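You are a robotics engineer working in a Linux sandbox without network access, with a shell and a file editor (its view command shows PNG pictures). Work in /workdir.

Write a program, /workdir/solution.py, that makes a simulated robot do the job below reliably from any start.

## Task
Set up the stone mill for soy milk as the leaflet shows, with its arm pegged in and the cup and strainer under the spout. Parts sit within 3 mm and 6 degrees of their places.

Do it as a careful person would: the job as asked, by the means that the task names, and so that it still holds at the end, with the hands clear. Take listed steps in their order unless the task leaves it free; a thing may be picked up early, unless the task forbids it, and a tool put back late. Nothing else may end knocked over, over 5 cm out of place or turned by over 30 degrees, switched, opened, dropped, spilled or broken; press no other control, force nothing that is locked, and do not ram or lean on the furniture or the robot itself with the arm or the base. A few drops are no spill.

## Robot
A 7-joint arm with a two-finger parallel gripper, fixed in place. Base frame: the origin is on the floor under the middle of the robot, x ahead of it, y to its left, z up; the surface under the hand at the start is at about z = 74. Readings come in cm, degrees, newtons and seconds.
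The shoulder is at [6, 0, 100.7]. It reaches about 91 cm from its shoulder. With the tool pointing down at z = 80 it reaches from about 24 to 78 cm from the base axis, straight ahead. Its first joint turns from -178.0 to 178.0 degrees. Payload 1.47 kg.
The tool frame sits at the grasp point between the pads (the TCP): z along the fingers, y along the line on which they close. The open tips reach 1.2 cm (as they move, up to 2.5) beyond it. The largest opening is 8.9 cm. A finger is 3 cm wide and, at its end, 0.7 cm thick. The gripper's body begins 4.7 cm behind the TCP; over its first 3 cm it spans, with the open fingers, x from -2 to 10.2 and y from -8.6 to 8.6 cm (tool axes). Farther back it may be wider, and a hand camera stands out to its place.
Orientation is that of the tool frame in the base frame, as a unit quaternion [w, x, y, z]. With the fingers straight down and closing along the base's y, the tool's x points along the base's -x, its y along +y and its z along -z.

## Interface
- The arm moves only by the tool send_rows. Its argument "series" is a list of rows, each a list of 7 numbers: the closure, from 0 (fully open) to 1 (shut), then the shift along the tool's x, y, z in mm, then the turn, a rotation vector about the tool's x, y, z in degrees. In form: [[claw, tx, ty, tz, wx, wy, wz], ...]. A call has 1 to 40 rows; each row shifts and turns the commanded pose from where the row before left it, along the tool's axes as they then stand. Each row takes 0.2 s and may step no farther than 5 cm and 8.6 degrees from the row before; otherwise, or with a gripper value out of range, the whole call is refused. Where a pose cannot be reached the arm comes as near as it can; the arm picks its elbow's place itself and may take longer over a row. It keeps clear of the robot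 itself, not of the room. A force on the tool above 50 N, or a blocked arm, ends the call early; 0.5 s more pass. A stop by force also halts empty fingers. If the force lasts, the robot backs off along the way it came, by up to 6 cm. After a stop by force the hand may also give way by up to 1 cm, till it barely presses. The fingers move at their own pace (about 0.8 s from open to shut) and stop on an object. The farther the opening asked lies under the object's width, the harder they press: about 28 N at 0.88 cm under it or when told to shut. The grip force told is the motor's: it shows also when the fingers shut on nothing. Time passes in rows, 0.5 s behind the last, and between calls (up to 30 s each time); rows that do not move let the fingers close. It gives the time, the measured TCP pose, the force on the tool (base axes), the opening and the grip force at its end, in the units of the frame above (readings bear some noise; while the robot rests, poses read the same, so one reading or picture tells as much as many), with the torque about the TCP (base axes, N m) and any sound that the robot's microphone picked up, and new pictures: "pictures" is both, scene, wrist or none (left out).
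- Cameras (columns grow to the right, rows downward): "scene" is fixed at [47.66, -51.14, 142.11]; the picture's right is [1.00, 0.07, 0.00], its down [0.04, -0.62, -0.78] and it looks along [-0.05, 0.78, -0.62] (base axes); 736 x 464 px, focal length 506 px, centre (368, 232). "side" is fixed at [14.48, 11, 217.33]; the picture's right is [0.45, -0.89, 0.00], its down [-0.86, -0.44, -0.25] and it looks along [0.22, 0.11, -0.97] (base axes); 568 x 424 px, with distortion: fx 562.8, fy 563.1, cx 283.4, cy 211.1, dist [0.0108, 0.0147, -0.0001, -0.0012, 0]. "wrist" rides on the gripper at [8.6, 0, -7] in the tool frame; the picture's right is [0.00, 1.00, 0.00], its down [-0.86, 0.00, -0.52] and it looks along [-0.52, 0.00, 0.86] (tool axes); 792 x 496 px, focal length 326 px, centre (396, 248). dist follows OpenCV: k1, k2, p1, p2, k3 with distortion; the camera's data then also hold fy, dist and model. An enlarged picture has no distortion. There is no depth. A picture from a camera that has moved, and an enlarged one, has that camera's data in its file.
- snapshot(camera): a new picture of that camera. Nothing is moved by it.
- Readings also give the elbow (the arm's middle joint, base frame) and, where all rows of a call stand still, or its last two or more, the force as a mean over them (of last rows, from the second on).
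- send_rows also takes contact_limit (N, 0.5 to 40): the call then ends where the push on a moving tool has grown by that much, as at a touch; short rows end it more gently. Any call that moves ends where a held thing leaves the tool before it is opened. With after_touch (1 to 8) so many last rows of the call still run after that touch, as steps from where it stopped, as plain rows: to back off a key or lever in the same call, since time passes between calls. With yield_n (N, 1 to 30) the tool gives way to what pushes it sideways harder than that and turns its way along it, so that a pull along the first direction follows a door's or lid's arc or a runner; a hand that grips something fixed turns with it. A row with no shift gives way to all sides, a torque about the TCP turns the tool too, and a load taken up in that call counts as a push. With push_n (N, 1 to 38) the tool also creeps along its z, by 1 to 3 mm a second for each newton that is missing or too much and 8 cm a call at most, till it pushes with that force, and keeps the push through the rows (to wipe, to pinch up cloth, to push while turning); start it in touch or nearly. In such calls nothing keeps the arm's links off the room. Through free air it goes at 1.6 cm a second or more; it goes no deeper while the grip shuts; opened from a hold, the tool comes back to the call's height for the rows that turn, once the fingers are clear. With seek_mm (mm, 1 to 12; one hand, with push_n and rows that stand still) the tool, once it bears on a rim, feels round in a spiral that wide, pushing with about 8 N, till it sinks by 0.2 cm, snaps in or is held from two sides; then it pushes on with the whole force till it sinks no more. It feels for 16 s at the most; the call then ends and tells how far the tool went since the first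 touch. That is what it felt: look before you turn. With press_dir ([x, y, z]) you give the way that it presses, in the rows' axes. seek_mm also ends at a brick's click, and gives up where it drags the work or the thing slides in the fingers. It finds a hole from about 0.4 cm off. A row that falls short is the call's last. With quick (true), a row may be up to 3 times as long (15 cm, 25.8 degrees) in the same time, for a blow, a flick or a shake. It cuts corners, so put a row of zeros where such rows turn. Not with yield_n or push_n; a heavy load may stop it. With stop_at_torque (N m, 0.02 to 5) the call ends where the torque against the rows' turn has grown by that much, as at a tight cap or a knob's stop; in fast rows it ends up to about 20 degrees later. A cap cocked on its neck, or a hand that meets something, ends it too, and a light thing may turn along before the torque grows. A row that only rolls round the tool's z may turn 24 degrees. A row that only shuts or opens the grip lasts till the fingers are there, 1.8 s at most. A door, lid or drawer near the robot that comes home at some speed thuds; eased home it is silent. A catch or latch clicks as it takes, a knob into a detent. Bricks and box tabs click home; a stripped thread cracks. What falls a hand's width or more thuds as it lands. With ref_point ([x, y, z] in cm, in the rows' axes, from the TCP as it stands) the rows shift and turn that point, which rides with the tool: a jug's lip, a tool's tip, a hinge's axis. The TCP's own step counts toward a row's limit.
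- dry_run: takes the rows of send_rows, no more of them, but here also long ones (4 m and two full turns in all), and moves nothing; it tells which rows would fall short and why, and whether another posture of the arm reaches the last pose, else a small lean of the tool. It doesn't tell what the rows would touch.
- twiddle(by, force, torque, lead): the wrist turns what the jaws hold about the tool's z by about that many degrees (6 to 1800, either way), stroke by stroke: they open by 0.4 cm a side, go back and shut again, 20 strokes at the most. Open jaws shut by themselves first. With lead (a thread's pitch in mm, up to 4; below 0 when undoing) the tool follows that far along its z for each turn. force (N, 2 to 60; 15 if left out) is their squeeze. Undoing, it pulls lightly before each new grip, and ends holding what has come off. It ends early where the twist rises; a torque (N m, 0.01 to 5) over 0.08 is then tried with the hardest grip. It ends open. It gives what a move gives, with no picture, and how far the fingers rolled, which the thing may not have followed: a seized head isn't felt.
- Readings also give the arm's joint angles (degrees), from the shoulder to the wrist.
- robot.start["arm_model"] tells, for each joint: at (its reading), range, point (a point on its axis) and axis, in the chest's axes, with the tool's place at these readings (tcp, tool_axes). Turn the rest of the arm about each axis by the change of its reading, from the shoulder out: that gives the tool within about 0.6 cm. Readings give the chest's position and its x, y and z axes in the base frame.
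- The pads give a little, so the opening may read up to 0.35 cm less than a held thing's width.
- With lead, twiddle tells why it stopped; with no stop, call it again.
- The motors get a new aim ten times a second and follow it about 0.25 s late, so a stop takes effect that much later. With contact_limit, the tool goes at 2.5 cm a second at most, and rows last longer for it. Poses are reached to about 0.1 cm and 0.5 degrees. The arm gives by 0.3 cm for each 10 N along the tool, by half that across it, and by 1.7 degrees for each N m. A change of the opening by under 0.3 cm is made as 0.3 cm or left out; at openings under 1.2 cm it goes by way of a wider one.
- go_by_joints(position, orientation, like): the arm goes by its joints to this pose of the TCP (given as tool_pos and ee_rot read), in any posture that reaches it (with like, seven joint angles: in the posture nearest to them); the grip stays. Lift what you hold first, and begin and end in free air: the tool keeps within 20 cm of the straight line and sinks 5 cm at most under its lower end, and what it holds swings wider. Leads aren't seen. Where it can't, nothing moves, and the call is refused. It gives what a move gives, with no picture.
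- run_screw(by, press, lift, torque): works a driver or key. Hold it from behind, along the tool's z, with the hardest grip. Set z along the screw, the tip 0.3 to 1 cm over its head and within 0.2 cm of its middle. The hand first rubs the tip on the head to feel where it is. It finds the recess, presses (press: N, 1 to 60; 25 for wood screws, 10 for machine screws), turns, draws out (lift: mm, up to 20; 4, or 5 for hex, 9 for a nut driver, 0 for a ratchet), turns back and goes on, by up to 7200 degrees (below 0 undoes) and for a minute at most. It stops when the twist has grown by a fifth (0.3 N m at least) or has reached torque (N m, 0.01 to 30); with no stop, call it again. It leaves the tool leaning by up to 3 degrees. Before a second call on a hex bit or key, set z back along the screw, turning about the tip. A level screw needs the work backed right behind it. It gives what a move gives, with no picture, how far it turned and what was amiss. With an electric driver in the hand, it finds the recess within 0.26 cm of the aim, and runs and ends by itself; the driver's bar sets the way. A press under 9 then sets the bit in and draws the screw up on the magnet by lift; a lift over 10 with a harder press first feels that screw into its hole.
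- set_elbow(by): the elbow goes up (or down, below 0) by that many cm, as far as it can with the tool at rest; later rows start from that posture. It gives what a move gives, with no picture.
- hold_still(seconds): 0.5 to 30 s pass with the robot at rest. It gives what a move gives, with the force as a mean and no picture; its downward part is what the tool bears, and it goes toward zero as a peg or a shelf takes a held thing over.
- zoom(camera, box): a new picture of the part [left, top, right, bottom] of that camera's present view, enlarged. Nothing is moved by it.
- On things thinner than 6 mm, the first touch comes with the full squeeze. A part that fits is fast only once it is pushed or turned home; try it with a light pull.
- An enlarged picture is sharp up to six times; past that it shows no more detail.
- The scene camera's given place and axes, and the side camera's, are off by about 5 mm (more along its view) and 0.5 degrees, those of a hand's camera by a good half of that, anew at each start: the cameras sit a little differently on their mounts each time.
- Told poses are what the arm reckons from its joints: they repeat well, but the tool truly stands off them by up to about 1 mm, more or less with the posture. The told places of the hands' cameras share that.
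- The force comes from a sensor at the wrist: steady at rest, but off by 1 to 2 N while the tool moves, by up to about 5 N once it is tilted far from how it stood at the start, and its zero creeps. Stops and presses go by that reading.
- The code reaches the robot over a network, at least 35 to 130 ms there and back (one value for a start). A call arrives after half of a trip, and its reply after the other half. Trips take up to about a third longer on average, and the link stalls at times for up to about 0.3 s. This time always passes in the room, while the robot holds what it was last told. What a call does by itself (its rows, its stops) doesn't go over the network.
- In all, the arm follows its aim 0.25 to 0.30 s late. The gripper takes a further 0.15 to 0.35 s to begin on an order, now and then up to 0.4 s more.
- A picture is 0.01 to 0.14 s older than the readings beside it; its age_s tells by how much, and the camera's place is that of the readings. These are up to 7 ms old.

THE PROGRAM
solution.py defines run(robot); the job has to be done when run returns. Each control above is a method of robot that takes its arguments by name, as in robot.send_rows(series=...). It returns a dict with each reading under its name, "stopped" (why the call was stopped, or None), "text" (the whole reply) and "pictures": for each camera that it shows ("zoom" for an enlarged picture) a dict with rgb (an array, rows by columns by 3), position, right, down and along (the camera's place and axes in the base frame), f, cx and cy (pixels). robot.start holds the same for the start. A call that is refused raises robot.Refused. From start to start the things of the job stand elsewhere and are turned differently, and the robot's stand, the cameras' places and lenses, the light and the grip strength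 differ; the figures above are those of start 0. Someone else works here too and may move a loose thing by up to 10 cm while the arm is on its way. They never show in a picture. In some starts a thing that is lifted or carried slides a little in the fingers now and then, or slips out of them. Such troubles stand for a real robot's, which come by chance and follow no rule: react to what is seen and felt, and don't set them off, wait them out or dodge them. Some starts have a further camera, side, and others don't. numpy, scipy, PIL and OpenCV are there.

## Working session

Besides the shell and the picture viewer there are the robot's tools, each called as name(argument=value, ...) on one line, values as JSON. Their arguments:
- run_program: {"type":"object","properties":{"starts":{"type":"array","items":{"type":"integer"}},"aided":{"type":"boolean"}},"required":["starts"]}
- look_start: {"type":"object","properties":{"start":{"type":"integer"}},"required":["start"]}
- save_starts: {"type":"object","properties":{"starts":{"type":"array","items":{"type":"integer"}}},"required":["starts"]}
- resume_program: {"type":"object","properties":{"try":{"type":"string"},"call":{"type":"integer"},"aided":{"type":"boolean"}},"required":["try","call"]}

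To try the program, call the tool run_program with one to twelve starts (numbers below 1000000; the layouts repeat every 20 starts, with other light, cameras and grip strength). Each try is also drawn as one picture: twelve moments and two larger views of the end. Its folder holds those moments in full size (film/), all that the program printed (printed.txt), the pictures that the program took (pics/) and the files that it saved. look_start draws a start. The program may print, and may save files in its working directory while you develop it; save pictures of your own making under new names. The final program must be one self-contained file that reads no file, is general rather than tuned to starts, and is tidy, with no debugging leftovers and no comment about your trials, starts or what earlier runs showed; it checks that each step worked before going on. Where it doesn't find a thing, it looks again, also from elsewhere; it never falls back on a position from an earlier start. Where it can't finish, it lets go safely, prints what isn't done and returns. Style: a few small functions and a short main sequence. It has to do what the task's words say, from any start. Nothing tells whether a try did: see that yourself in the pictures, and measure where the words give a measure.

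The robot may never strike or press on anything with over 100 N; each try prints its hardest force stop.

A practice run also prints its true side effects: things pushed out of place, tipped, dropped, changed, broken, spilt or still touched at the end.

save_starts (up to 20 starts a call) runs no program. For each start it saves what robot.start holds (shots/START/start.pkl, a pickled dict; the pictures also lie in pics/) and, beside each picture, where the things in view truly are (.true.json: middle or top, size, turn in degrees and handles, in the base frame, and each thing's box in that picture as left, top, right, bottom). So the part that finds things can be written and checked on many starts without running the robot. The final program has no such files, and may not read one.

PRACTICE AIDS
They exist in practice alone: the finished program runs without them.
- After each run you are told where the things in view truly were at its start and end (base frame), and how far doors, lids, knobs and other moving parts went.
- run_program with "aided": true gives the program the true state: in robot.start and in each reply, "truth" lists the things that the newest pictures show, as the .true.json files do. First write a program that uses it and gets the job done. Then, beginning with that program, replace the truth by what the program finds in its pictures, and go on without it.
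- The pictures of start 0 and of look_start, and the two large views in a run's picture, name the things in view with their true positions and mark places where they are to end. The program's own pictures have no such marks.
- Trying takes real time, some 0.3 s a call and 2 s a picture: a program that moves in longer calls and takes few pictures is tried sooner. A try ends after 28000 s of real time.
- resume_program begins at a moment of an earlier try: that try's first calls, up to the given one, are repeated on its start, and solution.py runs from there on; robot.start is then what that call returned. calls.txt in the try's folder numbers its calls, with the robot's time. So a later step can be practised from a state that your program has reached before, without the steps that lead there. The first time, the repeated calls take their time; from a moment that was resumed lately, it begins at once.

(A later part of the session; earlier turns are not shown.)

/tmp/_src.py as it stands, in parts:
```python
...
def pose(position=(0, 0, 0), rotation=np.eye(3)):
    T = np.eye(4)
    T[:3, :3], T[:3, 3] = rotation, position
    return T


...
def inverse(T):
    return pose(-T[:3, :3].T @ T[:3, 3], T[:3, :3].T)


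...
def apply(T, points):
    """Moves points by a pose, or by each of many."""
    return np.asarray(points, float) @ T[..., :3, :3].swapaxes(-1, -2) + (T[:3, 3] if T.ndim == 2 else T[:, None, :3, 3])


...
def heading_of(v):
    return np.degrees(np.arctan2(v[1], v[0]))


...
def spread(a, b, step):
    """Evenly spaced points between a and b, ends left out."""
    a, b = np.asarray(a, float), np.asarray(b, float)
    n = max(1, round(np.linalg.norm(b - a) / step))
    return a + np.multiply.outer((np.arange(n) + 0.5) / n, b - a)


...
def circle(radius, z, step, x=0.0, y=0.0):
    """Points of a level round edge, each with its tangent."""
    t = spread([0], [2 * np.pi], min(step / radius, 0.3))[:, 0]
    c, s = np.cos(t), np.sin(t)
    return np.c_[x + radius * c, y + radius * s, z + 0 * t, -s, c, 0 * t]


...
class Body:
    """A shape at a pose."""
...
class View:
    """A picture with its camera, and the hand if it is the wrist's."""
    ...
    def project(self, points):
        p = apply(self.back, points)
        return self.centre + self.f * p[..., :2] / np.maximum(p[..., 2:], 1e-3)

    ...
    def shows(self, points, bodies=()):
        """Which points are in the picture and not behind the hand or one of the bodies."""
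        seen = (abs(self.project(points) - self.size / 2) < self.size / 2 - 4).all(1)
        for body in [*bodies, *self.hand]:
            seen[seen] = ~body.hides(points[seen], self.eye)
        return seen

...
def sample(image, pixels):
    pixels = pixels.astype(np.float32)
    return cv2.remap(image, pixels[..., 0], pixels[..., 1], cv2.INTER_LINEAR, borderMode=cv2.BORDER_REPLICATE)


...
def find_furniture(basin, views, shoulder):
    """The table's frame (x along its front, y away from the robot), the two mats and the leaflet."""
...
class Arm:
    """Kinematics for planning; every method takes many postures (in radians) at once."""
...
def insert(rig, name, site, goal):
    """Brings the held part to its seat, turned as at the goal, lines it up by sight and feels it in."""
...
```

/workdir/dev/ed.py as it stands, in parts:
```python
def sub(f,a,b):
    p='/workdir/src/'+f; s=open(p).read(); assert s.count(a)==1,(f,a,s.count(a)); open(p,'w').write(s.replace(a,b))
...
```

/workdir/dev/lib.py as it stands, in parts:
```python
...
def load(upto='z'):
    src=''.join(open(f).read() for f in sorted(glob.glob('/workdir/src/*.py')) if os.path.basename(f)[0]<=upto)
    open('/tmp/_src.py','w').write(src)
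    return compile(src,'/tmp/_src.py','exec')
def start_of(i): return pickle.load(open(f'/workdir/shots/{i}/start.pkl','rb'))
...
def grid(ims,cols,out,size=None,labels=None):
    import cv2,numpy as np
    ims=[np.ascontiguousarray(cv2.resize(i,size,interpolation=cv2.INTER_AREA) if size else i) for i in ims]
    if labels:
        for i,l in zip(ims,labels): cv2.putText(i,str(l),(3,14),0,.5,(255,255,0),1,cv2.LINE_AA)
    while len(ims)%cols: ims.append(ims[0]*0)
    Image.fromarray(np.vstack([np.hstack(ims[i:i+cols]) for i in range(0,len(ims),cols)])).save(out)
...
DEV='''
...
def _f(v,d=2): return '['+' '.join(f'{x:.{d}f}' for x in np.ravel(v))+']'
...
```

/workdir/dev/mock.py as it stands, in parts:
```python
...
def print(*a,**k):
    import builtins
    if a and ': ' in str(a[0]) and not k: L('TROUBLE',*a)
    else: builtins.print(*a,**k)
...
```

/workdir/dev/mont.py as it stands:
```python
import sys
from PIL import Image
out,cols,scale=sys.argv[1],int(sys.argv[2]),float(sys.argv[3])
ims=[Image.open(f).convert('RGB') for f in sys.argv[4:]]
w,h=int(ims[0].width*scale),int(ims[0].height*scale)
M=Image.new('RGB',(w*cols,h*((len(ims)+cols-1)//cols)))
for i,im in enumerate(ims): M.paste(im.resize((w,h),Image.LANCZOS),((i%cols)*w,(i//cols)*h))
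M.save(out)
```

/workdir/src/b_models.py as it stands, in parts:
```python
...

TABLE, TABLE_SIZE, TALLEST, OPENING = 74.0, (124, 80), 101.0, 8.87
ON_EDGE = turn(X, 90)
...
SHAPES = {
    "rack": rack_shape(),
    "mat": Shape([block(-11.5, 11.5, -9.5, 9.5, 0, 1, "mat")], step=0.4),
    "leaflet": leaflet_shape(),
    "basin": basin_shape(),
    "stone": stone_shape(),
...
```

View /tmp/m.png

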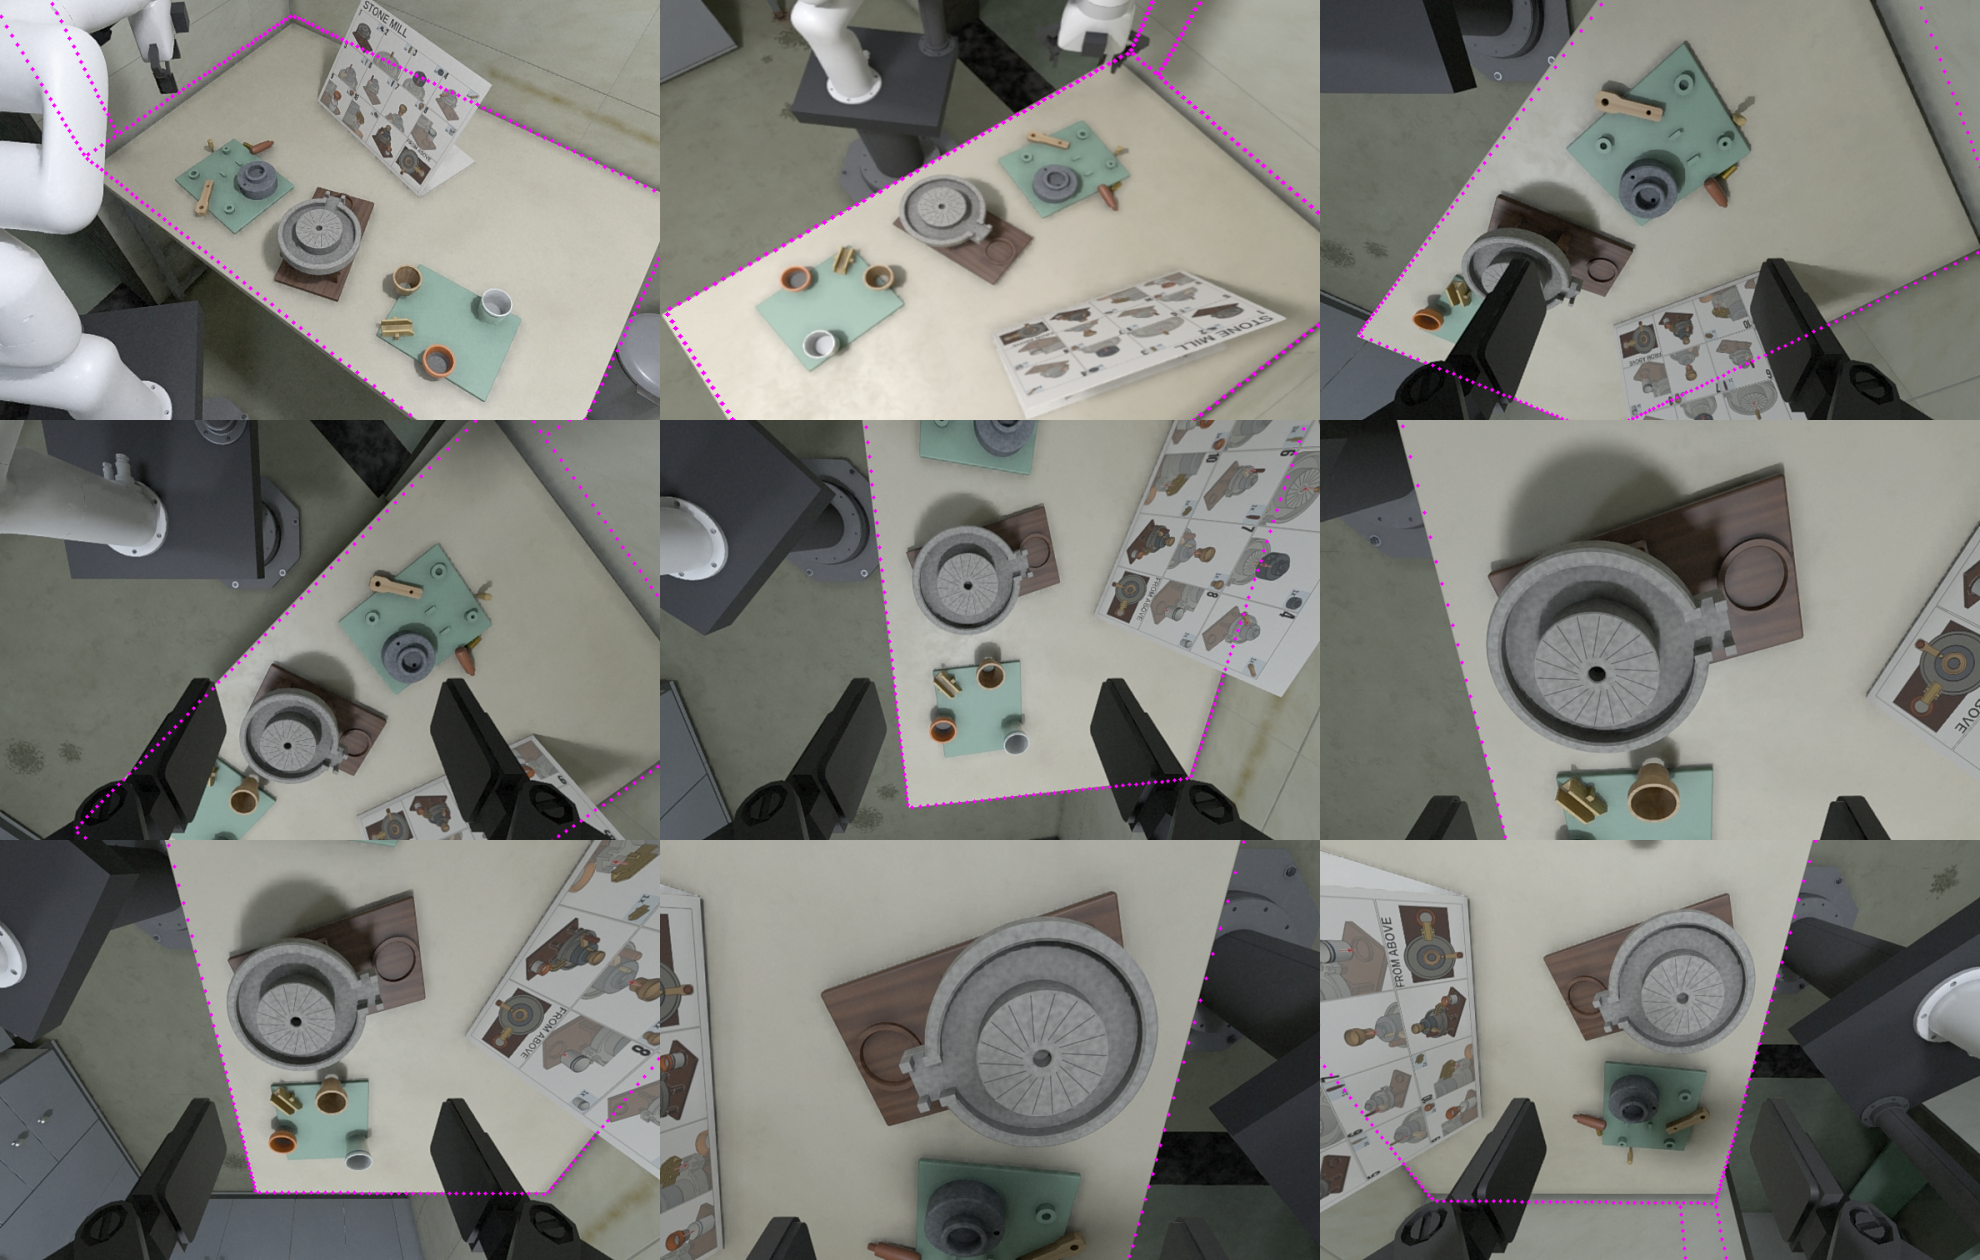

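```bash
cd /workdir; cat > /tmp/a.py <<'E'
import sys; sys.path.insert(0,'/workdir/dev')
from lib import *
exec(load('z')); exec(DEV)
def proj(j,P):
    d=P-np.array(j['position']); z=d@j['along']
    return np.stack([j['cx']+j['f']*(d@j['right'])/z, j['cy']+j['f']*(d@j['down'])/z],-1)*np.where(z>1,1,np.nan)[...,None]
ims=[]
for i in range(20):
    T=pickle.load(open(f'dev/room{i}.pkl','rb'))[0]
    s=start_of(i)
    g=np.stack(np.broadcast_arrays(np.arange(-75,75,.33)[None],np.arange(50,-50,-.33)[:,None],0),-1)
    P=apply(T,g.reshape(-1,3)).reshape(g.shape)
    j=s['pictures']['scene']; uv=np.nan_to_num(proj(j,P),nan=-9).astype(np.float32)
    im=cv2.remap(j['rgb'],uv[...,0],uv[...,1],cv2.INTER_LINEAR)
    j=s['pictures']['wrist']; uv=np.nan_to_num(proj(j,P),nan=-9).astype(np.float32)
    im2=cv2.remap(j['rgb'],uv[...,0],uv[...,1],cv2.INTER_LINEAR)
    im=np.where(im.sum(2,keepdims=True)>0,im,im2).copy()
    cv2.rectangle(im,(int(13/.33),int(10/.33)),(int(137/.33),int(90/.33)),(255,0,255),1)
    ims.append(im)
grid(ims,4,'/tmp/m.png',labels=list(range(20)))
E
python3 /tmp/a.py
```

```text
(no output)
```

View /tmp/m.png

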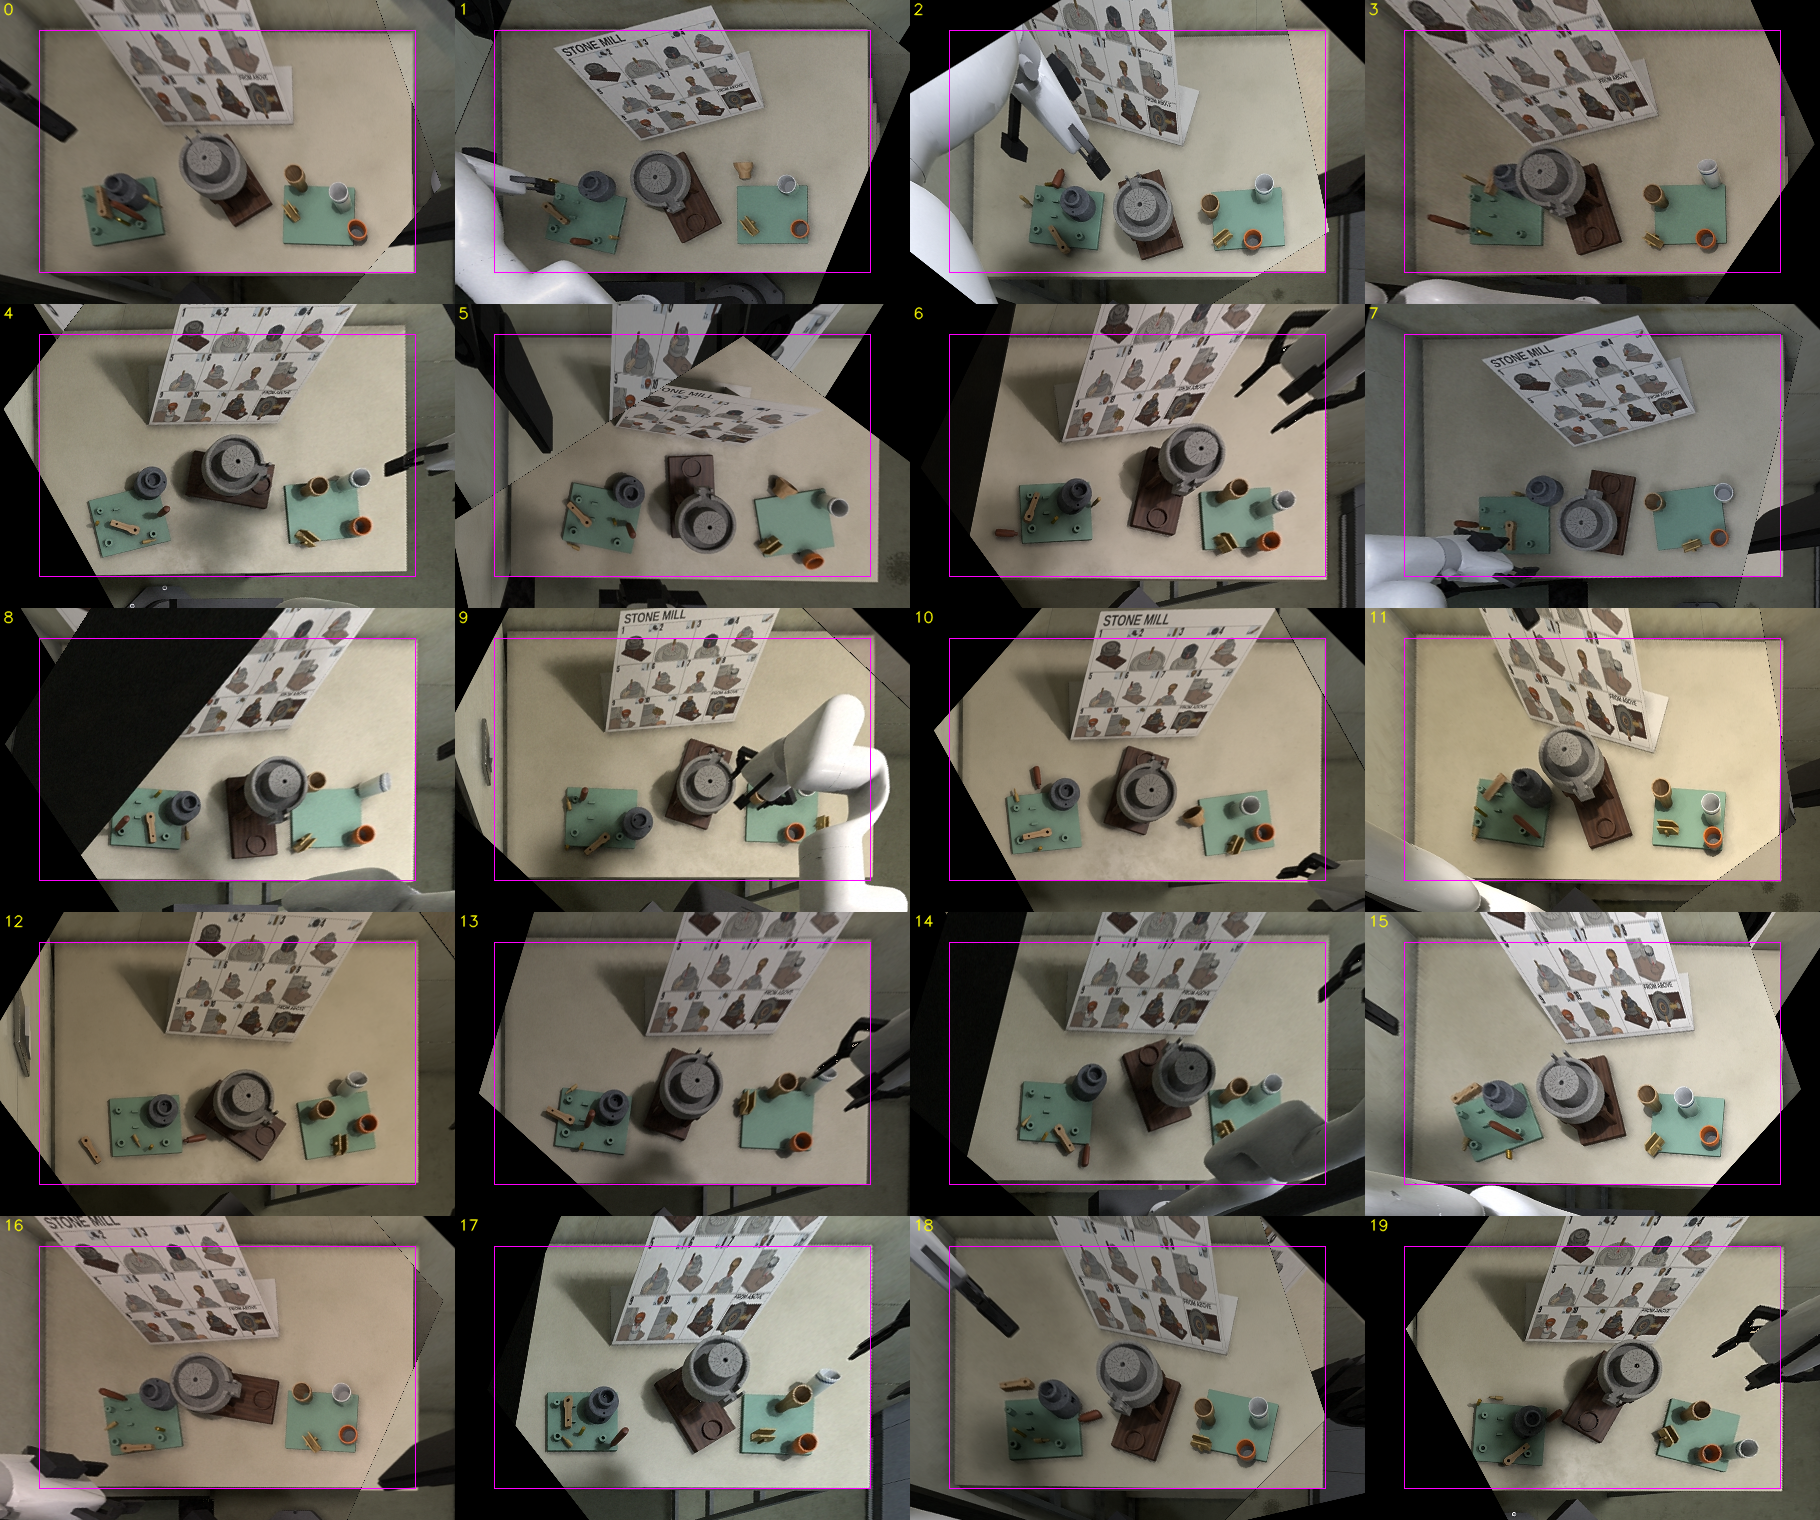

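```bash
cd /workdir; python3 dev/mont.py /tmp/m.png 3 0.9 shots/9/pics/000_scene.png shots/12/pics/000_scene.png shots/9/pics/000_wrist.png shots/12/pics/000_wrist.png shots/4/pics/000_scene.png shots/10/pics/000_scene.png shots/18/pics/000_wrist.png shots/16/pics/000_wrist.png shots/15/pics/000_wrist.png
```

```text
(no output)
```

View /tmp/m.png

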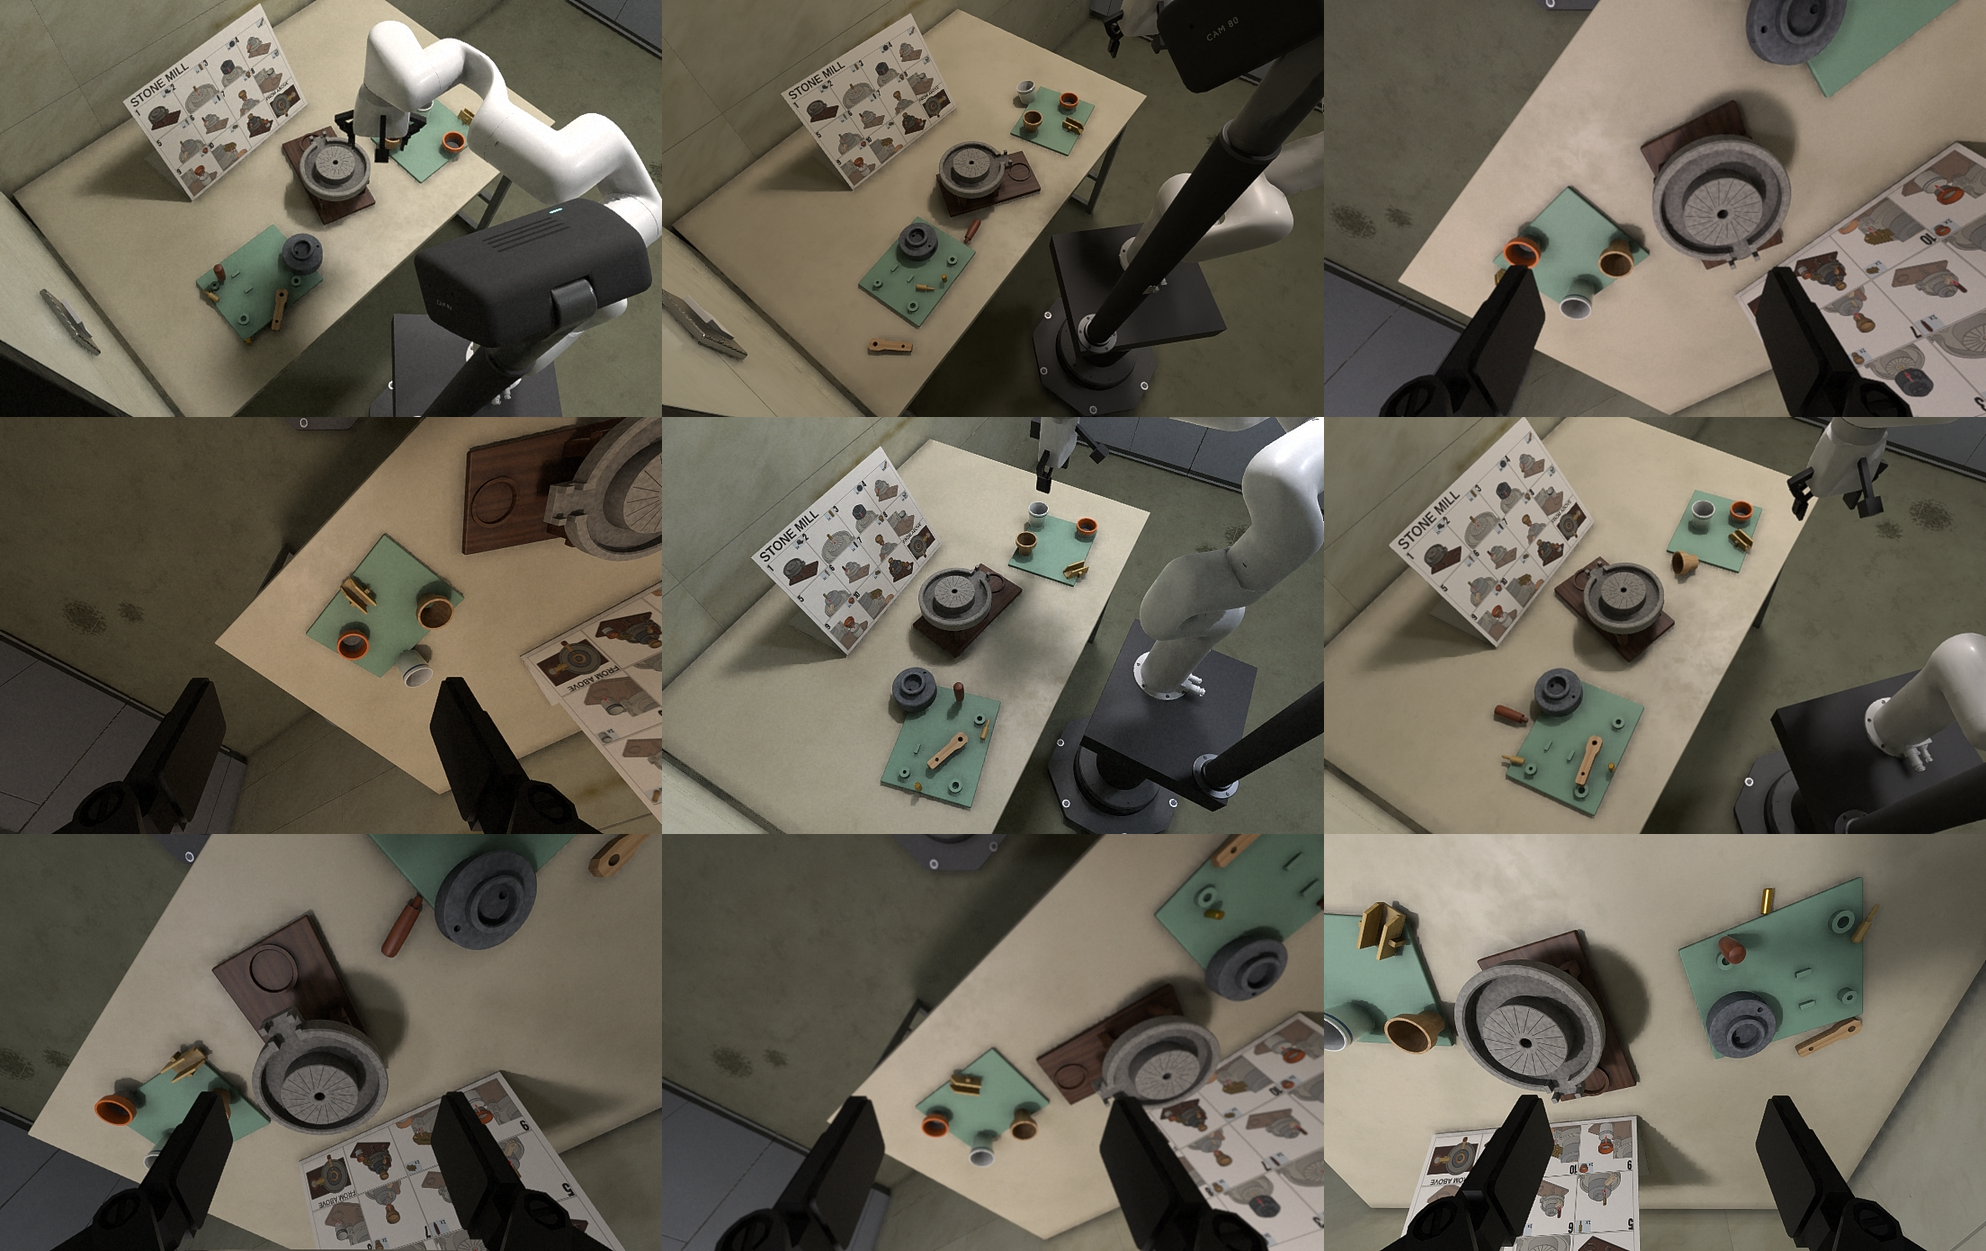

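```bash
cd /workdir; cp -r src /tmp/src_v5; cat dev/ed.py; cat dev/mock.py | head -70; grep -l "room" dev/*.py; cat src/c_vision.py
```

```text
def sub(f,a,b):
    p='/workdir/src/'+f; s=open(p).read(); assert s.count(a)==1,(f,a,s.count(a)); open(p,'w').write(s.replace(a,b))
def put(f,name,text):
    """replace top-level function `name` by text"""
    import re
    p='/workdir/src/'+f; s=open(p).read(); a=s.index(f'\ndef {name}(')+1
    m=re.search(r'\n\n\n(?=\S)',s[a:]); b=a+m.start() if m else len(s.rstrip('\n'))
    open(p,'w').write(s[:a]+text.strip('\n')+s[b:])
# kinematic dry run of the whole job: python3 dev/mock.py [-v] starts...
import sys; sys.path.insert(0,'/workdir/dev')
from lib import *
exec(load('z'))
import types
V='-v' in sys.argv; args=[a for a in sys.argv[1:] if a.lstrip('-').isdigit() and a[0]!='-']
LOG=[]
def L(*a):
    LOG.append(' '.join(map(str,a)))
    if V: print(*a,flush=True)
def _f(v,d=2): return '['+' '.join(f'{x:.{d}f}' for x in np.ravel(v))+']'
class Mock:
    class Refused(Exception): pass
    def __init__(s,start):
        s.start=start; s.arm=Arm(start); s.q=np.radians(start['joint angles']); s.w=8.87; s.obj=None; s.n=0; s.swings=[]; s.short=0
    def out(s,stopped=None):
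        T=s.arm.chain(s.q[None])[2][0]; x,y,z,w=Rotation.from_matrix(T[:3,:3]).as_quat(); s.n+=1
        return {'tool_pos':T[:3,3].tolist(),'ee_rot':[w,x,y,z],'joint angles':np.degrees(s.q).tolist(),'grip_width':s.w,'stopped':stopped,'wrist_force':[0,0,0],'grip_force':28,'text':''}
    def go_by_joints(s,position,orientation,like):
        s.swings.append((s.q,np.radians(like))); s.q=np.radians(like); return s.out()
    def hold_still(s,seconds): return s.out()
    def send_rows(s,series,**o):
        T=s.arm.chain(s.q[None])[2][0]
        for k,r in enumerate(series):
            T=T@small_move(np.r_[np.array(r[1:4])/10,np.radians(r[4:])])
            if k%4==3: s.q=s.arm.solve(T[None],s.q[None],2)[0][0]
        s.w=max(8.87*(1-series[-1][0]),s.obj or 0) if series[-1][0]>0.99 else 8.87*(1-series[-1][0])
        q,c=s.arm.solve(T[None],s.q[None],6)
        if not np.isfinite(c[0]): q,c=s.arm.solve(T[None],q,6)
        if not np.isfinite(c[0]): s.short+=1; L('SHORT',_f(T[:3,3],0),_f(np.degrees(q),0))
        s.q=q[0]; return s.out()
def picture(s,centre,radius):
    C=s.tool()@MOUNT
    return types.SimpleNamespace(camera=C,eye=C[:3,3],tool=s.tool(),hand=[None]+([Body(s.held.shape,s.tool()@s.held.pose)] if s.held else []))
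Rig.picture=picture
fit=lambda body,*a,**k: body
best_fit=lambda bodies,*a:(2,bodies[0])
polish=lambda name,best,*a:best
borne_out=lambda *a,**k:True
in_sight=lambda *a:True
identified=lambda *a:True
follow_mark=lambda *a:None
survey_mill=lambda rig:None
edge_support=lambda *a,**k:1
_th=take_hold
def take_hold(rig,name,grasp,lying):
    rig.robot.obj=grasp.width; L('take',name); _th(rig,name,grasp,lying)
_lg=let_go
def let_go(rig):
    n=rig.held_name; _lg(rig); b=rig.things[n]
    if np.linalg.norm((b.centre-apply(seat_of(rig,n),b.shape.centre))[:2])<.5 if SEATS[n].on in rig.things else False:
        rig.things[n]=Body(b.shape,pose(apply(seat_of(rig,n),b.shape.centre)-b.centre)@b.pose)
    else: rig.things[n]=Body(b.shape,shift(z=.3)@b.pose); L('PARKED',n)
_dr=drag
def drag(rig,name):
    rig.robot.obj=0; r=_dr(rig,name); L('TROUBLE drag',r)
    if r: rig.things[name]=Body(SHAPES[name],pose(2*rig.tool()[:3,0])@rig.things[name].pose)
    return r
_pl=plan
def plan(rig,name,*sites):
    r=_pl(rig,name,*sites); L('plan',name,len(sites),f'{r[0]:.2f}',*((f'g {r[1].cost:.2f} w {r[1].width} gap {r[1].gap} tilt {angle((r[2][0]@r[1].tool)[:3,2],-Z):.0f} beta {angle(r[1].tool[:3,2],-Z):.0f} at',_f(r[1].tool[:3,3])) if r[1] else ())); return r
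def print(*a,**k):
    import builtins
    if a and ': ' in str(a[0]) and not k: L('TROUBLE',*a)
    else: builtins.print(*a,**k)
_ti=Trouble.__init__
Trouble.__init__=lambda s,m:(L('TROUBLE',m),None)[1]
survey_parts=lambda *a:None
def world(i):
    cal,G=pickle.load(open(f'/workdir/dev/gt{i}.pkl','rb')); Tb,F,wh=pickle.load(open(f'/workdir/dev/room{i}.pkl','rb'))
dev/mock.py
dev/test_parts.py
dev/test_plan.py
dev/test_room.py
dev/trace.py


# ---------------------------------------------------------------- measuring in pictures

SURE = 0.9
LEVEL, NEAR = (3, 3, 0.02, 0.001, 0.001, 0.1), (0.1, 0.1, 0.1, 0.03, 0.03, 0.03)


class View:
    """A picture with its camera, and the hand if it is the wrist's."""

    def __init__(self, picture, mounting=np.eye(4), width=None, white=(0, 0)):
        self.told = rigid(pose(picture["position"], np.c_[picture["right"], picture["down"], picture["along"]]))
        self.f, self.centre = picture["f"], np.array([picture["cx"], picture["cy"]]) - 0.5
        self.size = np.array(picture["rgb"].shape[1::-1])
        self.logs = cv2.GaussianBlur(np.log(picture["rgb"].astype(np.float32) + 12), (0, 0), 0.8)
        self.white, self.tool = white, self.told @ inverse(MOUNT)
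        self.hand = [] if width is None else [Body(hand_shape(round(width, 1)), self.tool)]
        self.mount(mounting)

    def mount(self, mounting):
        """Corrects the camera's told pose by the way it really sits."""
        self.camera = self.told @ mounting
        self.back, self.eye = inverse(self.camera), self.camera[:3, 3]

    def project(self, points):
        p = apply(self.back, points)
        return self.centre + self.f * p[..., :2] / np.maximum(p[..., 2:], 1e-3)

    def unproject(self, pixels, depth):
        return apply(self.camera, depth * np.c_[(pixels - self.centre) / self.f, np.ones(len(pixels))])

    def chroma(self, pixels):
        logs = sample(self.logs, pixels)
        return logs[..., ::2] - logs[..., 1:2] - self.white

    def scale(self, point):
        """Pixels to a cm at that point."""
        return self.f / max(apply(self.back, point)[2], 1)

    def shows(self, points, bodies=()):
        """Which points are in the picture and not behind the hand or one of the bodies."""
        seen = (abs(self.project(points) - self.size / 2) < self.size / 2 - 4).all(1)
        for body in [*bodies, *self.hand]:
            seen[seen] = ~body.hides(points[seen], self.eye)
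        return seen

    def visible_edges(self, body, others):
        edges = body.edges(self.eye)
        return edges[self.shows(edges[:, :3], [body, *others])]

    def profiles(self, edges, reach):
        """Looks across each model edge, reach pixels either way: its normal, and where and how strong edges are."""
        at = self.project(edges[:, :3])
        along = unit(self.project(edges[:, :3] + 0.01 * edges[:, 3:]) - at)
        across = along[:, ::-1] * (-1, 1)
        steps = np.arange(-reach - 2, reach + 3)
        lines = at[:, None] + across[:, None] * steps[:, None]
        profile = sum(sample(self.logs, lines + k * along[:, None]) for k in (-3, -1.5, 0, 1.5, 3)) / 5
        slope = np.linalg.norm(profile[:, 2:] - profile[:, :-2], axis=2) / 2
        before, here, after = slope[:, :-2], slope[:, 1:-1], slope[:, 2:]
        strength = here ** 2 / (here ** 2 + 0.04 ** 2) * ((here >= after) & (here > before) & (here > 0.012))
        offsets = steps[2:-2] + np.clip(0.5 * (before - after) / (before - 2 * here + after - 1e-9), -0.5, 0.5)
        return across, offsets, strength

    def match(self, edges, blur):
        """Pairs model edges with the picture's, after a vote on their common shift: normals, offsets and weights."""
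        reach = int(3 * blur) + 2
        across, offsets, strength = self.profiles(edges, reach)
        shifts = np.mgrid[-2:2:17j, -2:2:17j].reshape(2, -1)
        shifts = shifts[:, np.hypot(*shifts) <= 2]
        expected = blur * across @ shifts
        smooth = cv2.GaussianBlur(strength, (2 * reach + 1, 1), 0.5 + blur / 6)
        votes = np.take_along_axis(smooth, np.round(expected).astype(int) + reach, 1).sum(0)
        expected = expected[:, [(votes * bell(np.hypot(*shifts), 3)).argmax()]]
        weights = strength * bell(offsets - expected, 0.5 + blur / 2)
        best = np.arange(len(edges)), weights.argmax(1)
        return across, offsets[best], weights[best]


def bell(x, width):
    return np.exp(-0.5 * (x / width) ** 2)


def sample(image, pixels):
    pixels = pixels.astype(np.float32)
    return cv2.remap(image, pixels[..., 0], pixels[..., 1], cv2.INTER_LINEAR, borderMode=cv2.BORDER_REPLICATE)


def edge_equations(body, view, others, tolerance):
    """A row for each edge point: how it moves with the body (6) and with the camera (6), its miss, its weight."""
    edges = view.visible_edges(body, others)
    if len(edges) < 5:
        return np.zeros((0, 14))
    blur = max(tolerance * view.scale(body.centre), 1)
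    across, offsets, weights = view.match(edges, blur)
    points = edges[:, :3]
    pull = np.stack([((view.project(points + 1e-3 * axis) - view.project(points)) * across).sum(1) / 1e-3
                     for axis in (X, Y, Z)], 1)
    R, C = body.pose[:3, :3], view.camera[:3, :3]
    rows = np.c_[pull @ R, np.cross(points - body.pose[:3, 3], pull) @ R,
                 -pull @ C, -np.cross(points - view.eye, pull) @ C, offsets]
    return np.c_[rows / (0.5 + blur / 2), weights]


def robust_step(rows, strayed, doubt):
    """The step that explains most of the misses, held back by how far the unknowns have strayed already."""
    A, misses, weights = rows[:, :len(doubt)], rows[:, 12], 0.1 * rows[:, 13]
    trust, firm = weights, 1 / np.square(doubt)
    for _ in range(5):
        step = np.linalg.solve(A.T * trust @ A + np.diag(firm), A.T * trust @ misses - firm * strayed)
        trust = weights / (1 + (misses - A @ step) ** 2) ** 2
    return step


def fit(body, views, others, tolerances, doubt=(1, 1, 1, 0.3, 0.3, 0.3)):
    """Moves a body onto its edges in the views; doubt is how far (cm, radians) it may be from where it was put."""
    first = body
    for tolerance in tolerances:
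        rows = np.vstack([edge_equations(body, view, others, tolerance) for view in views])
        body = Body(body.shape, body.pose @ small_move(robust_step(rows, as_step(first.back @ body.pose), doubt)))
    return body


def edge_support(body, views, others, tolerance=0.04, power=0.5):
    """How well the views bear out the body's edges, counted up by a power of the share of them that shows."""
    support, usual = [0.0], 0.6 * len(views) * len(body.shape.creases)
    for view in views:
        edges = view.visible_edges(body, others)
        if len(edges):
            blur = max(tolerance * view.scale(body.centre), 0.8)
            _, offsets, strength = view.profiles(edges, int(2 * blur) + 1)
            support += list((strength * bell(offsets, blur)).max(1))
    return np.mean(support) * (len(support) / usual) ** power


def best_heading(body, views, others):
    """The body turned a little about its z, to where its edges are borne out best."""
    turned = [Body(body.shape, body.pose @ turn(Z, degrees)) for degrees in np.arange(-7, 7.1, 0.7)]
    return max(turned, key=lambda rival: edge_support(rival, views, others, 0.1))


def calibrate(basin, views):
    """Fits the level basin together with the way that the wrist camera sits on its mount."""
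    first, mounting = basin, np.eye(4)
    doubt = (9, 9, 0.03, 1e-3, 1e-3, 9, 0.4, 0.4, 0.4, 0.01, 0.01, 0.01)
    for tolerances in np.geomspace(0.6, 0.08, 9), np.geomspace(0.2, 0.04, 9):
        basin = best_heading(basin, views, [])
        for tolerance in tolerances:
            rows = np.vstack([edge_equations(basin, view, [], tolerance) for view in views])
            step = robust_step(rows, np.r_[as_step(first.back @ basin.pose), as_step(mounting)], doubt)
            basin, mounting = Body(basin.shape, basin.pose @ small_move(step[:6])), mounting @ small_move(step[6:])
            for view in views:
                view.mount(mounting)
    return basin, mounting
```

```bash
cd /workdir; cat dev/test_room.py; sed -n 70,120p dev/mock.py
```

```text
import sys; sys.path.insert(0,'/workdir/dev')
from lib import *
exec(load()); exec(DEV)
ims=[]
for i in map(int,sys.argv[2:]):
    o,tr=survey_of(i); cal,W=pickle.load(open(f'dev/gt{i}.pkl','rb')); W={n:Body(SHAPES[n],T) for n,T in W.items()}; s=start_of(i)
    vs=[View(z,cal,8.87) for t,z,r in o if t=='full']; ov=[View(z,cal,8.87) for t,z,r in o if t=='over']; ov=min(ov,key=lambda v:np.linalg.norm(v.eye-W['basin'].centre))
    wh=table_white(ov)
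    for v in vs+[ov]: v.white=wh
    t1=time.time(); V=vs+[ov]; B=W['basin']
    Tb,F=find_furniture(B,V,Arm(s).shoulder)
    tt=truth_of(i)
    print(i,[round(edge_support(b,V,[B],.15),2) for b in F.values()],apply(inverse(Tb),[Arm(s).shoulder,B.centre,F['leaflet'].pose[:3,3],F['rack'].centre,F['mat'].centre])[:,:2].round().astype(int).tolist(),[round(heading_of((inverse(Tb)@b.pose)[:3,0])) for b in F.values()],[np.linalg.norm((F[a].centre-tt[b]['centre'])[:2]).round(1) for a,b in(('rack','left'),('mat','right')) if b in tt],round(time.time()-t1,1))
    pickle.dump((Tb,{n:b.pose for n,b in F.items()},wh),open(f'dev/room{i}.pkl','wb'))
    rgb=[z['rgb'] for t,z,r in o if t=='over' and np.allclose(z['position'],ov.told[:3,3])][0]
    ims.append(overlay(ov,rgb,[Body(Shape([block(-62,62,-40,40,-.1,0)],step=.5),Tb),*F.values()]))
grid(ims,4,sys.argv[1],size=(400,250))
    cal,G=pickle.load(open(f'/workdir/dev/gt{i}.pkl','rb')); Tb,F,wh=pickle.load(open(f'/workdir/dev/room{i}.pkl','rb'))
    W={n:Body(SHAPES[n],T) for n,T in (F|G).items()}
    for n in PINS:
        p=W[n].skin()[:,:3]; d=np.min([p[:,2]-74,W['rack'].distance(p)])
        if i==2 and n=='pivot': W[n]=Body(SHAPES[n],pose(-.12*W['rack'].pose[:3,1])@W[n].pose)
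        if d<0 and abs(W[n].pose[2,2])<.5: W[n]=Body(SHAPES[n],shift(z=-d)@W[n].pose)
    rig=Rig(Mock(start_of(i))); rig.table=Tb; rig.things=W
    rig.reading=rig.robot.out(); return rig
if __name__=='__main__':
  for i in map(int,args):
    LOG.clear(); rig=world(i); t0=time.process_time(); res=[]
    for n in SEATS:
        k=len(LOG); ok=True
        missing=lambda rig:[] if n in rig.mounted else [n]
        try: assemble(rig)
        except Trouble: ok=False
        odd=[l[8:] if 'TROUBLE' in l else l[:12] for l in LOG[k:] if l[:4] in('TROU','PARK','SHOR')]
        cost=[l.split()[3] for l in LOG[k:] if l.startswith('plan')]
        if odd or not ok or float(cost[0])>4: res.append(f'{n}{"" if ok else " FAILED"} {cost[:5]} {odd[:4]}')
        if not ok: break
    pickle.dump(rig.robot.swings,open(f'/tmp/swings{i}.pkl','wb'))
    print(i,f'{time.process_time()-t0:.0f}s {rig.robot.n} calls',*res,sep=' | ',flush=True)
```

```bash
cd /workdir; python3 - <<'E'
import sys; sys.path.insert(0,'dev')
from ed import *
sub('b_models.py','74.0, (124, 80)','74.0, (120, 80)')
E
ls -d runs/0{17,18,19,20}_* | tr '\n' ' '
cat > dev/test_table.py <<'E'
import sys; sys.path.insert(0,'/workdir/dev')
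from lib import *
exec(load('z')); exec(DEV)
ims=[];labs=[]
for d in sys.argv[2:]:
    if not os.path.exists(d+'/state_pivot.pkl'): continue
    st=pickle.load(open(d+'/state_pivot.pkl','rb')); f0=st['lens']['f']
    V=[]
    for f in sorted(glob.glob(d+'/pics/*_zoom.json'))[:7]:
        j=json.load(open(f)); j['rgb']=np.array(Image.open(f[:-4]+'png').convert('RGB'))
        if j['f']<f0*1.02: v=View(j,st['mounting'],8.87,st['white']); v.rgb=j['rgb']; V.append(v)
    B=Body(SHAPES['basin'],st['things']['basin']); sh=Arm(st['start']).shoulder
    T,F=find_furniture(B,V[:4],sh)
    print(d,len(V),_f(T[:2,3],1),round(heading_of(T[:3,0]),1),'vs old',_f(apply(inverse(st['table']),T[:3,3]),1),round(heading_of((inverse(st['table'])@T)[:3,0]),1),[round(float(np.linalg.norm(F[n].pose[:3,3]-st['things'][n][:3,3])),1) for n in F],'sh',_f(apply(inverse(T),sh),0),flush=True)
    g=np.stack(np.broadcast_arrays(np.arange(-72,72,.33)[None],np.arange(48,-48,-.33)[:,None],0),-1)
    P=apply(T,g.reshape(-1,3)); acc=np.zeros(g.shape,np.float32); n=np.zeros(g.shape[:2]+(1,))+1e-6
    for v in V[:4]:
        ok=(v.shows(P)&(apply(v.back,P)[:,2]>1)).reshape(g.shape[:2]); acc+=sample(v.rgb,v.project(P).reshape(g.shape[:2]+(2,)))*ok[...,None]; n+=ok[...,None]
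    im=(255*(acc/n/255)**.8).astype(np.uint8)
    for x,y in np.vstack([spread((-60,-40),(-60,40),4),spread((60,-40),(60,40),4),spread((-60,-40),(60,-40),4),spread((-60,40),(60,40),4)]): cv2.circle(im,(int((x+72)/.33),int((48-y)/.33)),1,(255,0,255),-1)
    ims.append(im); labs.append(d[5:])
grid(ims,4,sys.argv[1],labels=labs)
E
python3 dev/test_table.py /tmp/m.png runs/020_* runs/019_* runs/018_start{2,3,4}*
```

```text
runs/017_start40 runs/018_start102 runs/018_start104 runs/018_start105 runs/018_start111 runs/018_start112 runs/018_start113 runs/018_start114 runs/018_start116 runs/018_start119 runs/019_start202 runs/019_start204 runs/019_start205 runs/019_start211 runs/019_start212 runs/019_start215 runs/019_start216 runs/019_start217 runs/019_start219 runs/020_start202 runs/020_start301 runs/020_start305 runs/020_start313 runs/020_start314 runs/020_start318 runs/020_start33 runs/020_start40 runs/020_start49 runs/020_start202 4 [58.5 46.5] -45.2 vs old [2.1 -0.4 0.0] 0.5 [0.1, 0.1, 0.2] sh [-4 -70 27]
runs/020_start301 4 [59.4 -13.5] -89.6 vs old [2.1 0.2 0.0] -0.2 [0.0, 0.0, 0.0] sh [-14 -53 27]
runs/020_start305 4 [64.5 -8.2] -90.0 vs old [1.9 0.3 0.0] -0.5 [0.0, 0.0, 0.0] sh [-8 -58 27]
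runs/020_start313 4 [55.1 50.5] -45.1 vs old [2.1 0.1 0.0] -0.2 [0.0, 0.0, 0.0] sh [1 -70 27]
runs/020_start314 4 [59.4 6.6] -90.1 vs old [2.1 -0.2 0.0] 0.2 [0.0, 0.0, 0.0] sh [7 -53 27]
runs/020_start318 4 [55.1 50.3] -45.3 vs old [1.8 -0.1 0.0] 0.1 [0.0, 0.1, 0.0] sh [1 -70 27]
runs/020_start33 4 [55.4 49.9] -45.4 vs old [1.7 0.0 0.0] -0.3 [0.0, 0.1, 0.4] sh [1 -70 27]
runs/020_start40 5 [55.2 43.2] -45.1 vs old [2.0 0.3 0.0] -0.5 [0.1, 0.1, 0.1] sh [-4 -65 27]
runs/020_start49 4 [58.5 46.8] -45.0 vs old [2.2 0.2 0.0] -0.2 [0.0, 0.0, 0.7] sh [-4 -70 27]
runs/019_start202 4 [58.9 46.5] -45.7 vs old [2.2 -0.0 0.0] 0.0 [0.1, 0.1, 0.3] sh [-4 -70 27]
runs/019_start204 4 [64.4 6.5] -89.9 vs old [2.0 -0.1 0.0] 0.1 [0.0, 0.0, 0.0] sh [6 -58 27]
runs/019_start205 4 [64.3 -8.5] -90.1 vs old [2.1 0.1 0.0] 0.1 [0.0, 0.0, 0.0] sh [-8 -58 27]
runs/019_start211 4 [51.8 46.6] -45.3 vs old [2.0 0.0 0.0] 0.1 [0.0, 0.0, 0.8] sh [1 -65 27]
runs/019_start212 4 [48.3 50.1] -45.3 vs old [2.1 0.1 0.0] 0.1 [0.0, 0.0, 0.0] sh [6 -65 27]
runs/019_start215 4 [64.3 6.4] -89.8 vs old [2.3 0.1 0.0] -0.3 [0.0, 0.0, 0.6] sh [6 -58 27]
runs/019_start216 4 [58.7 46.8] -44.8 vs old [2.1 0.1 0.0] -0.0 [0.1, 0.0, 0.0] sh [-4 -70 27]
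runs/019_start217 5 [62.2 50.2] -45.1 vs old [1.9 -0.0 0.0] 0.0 [0.1, 0.1, 0.3] sh [-4 -75 27]
runs/019_start219 4 [51.4 46.7] -44.7 vs old [2.0 -0.2 0.0] 0.2 [0.0, 0.1, 0.2] sh [1 -65 27]
```

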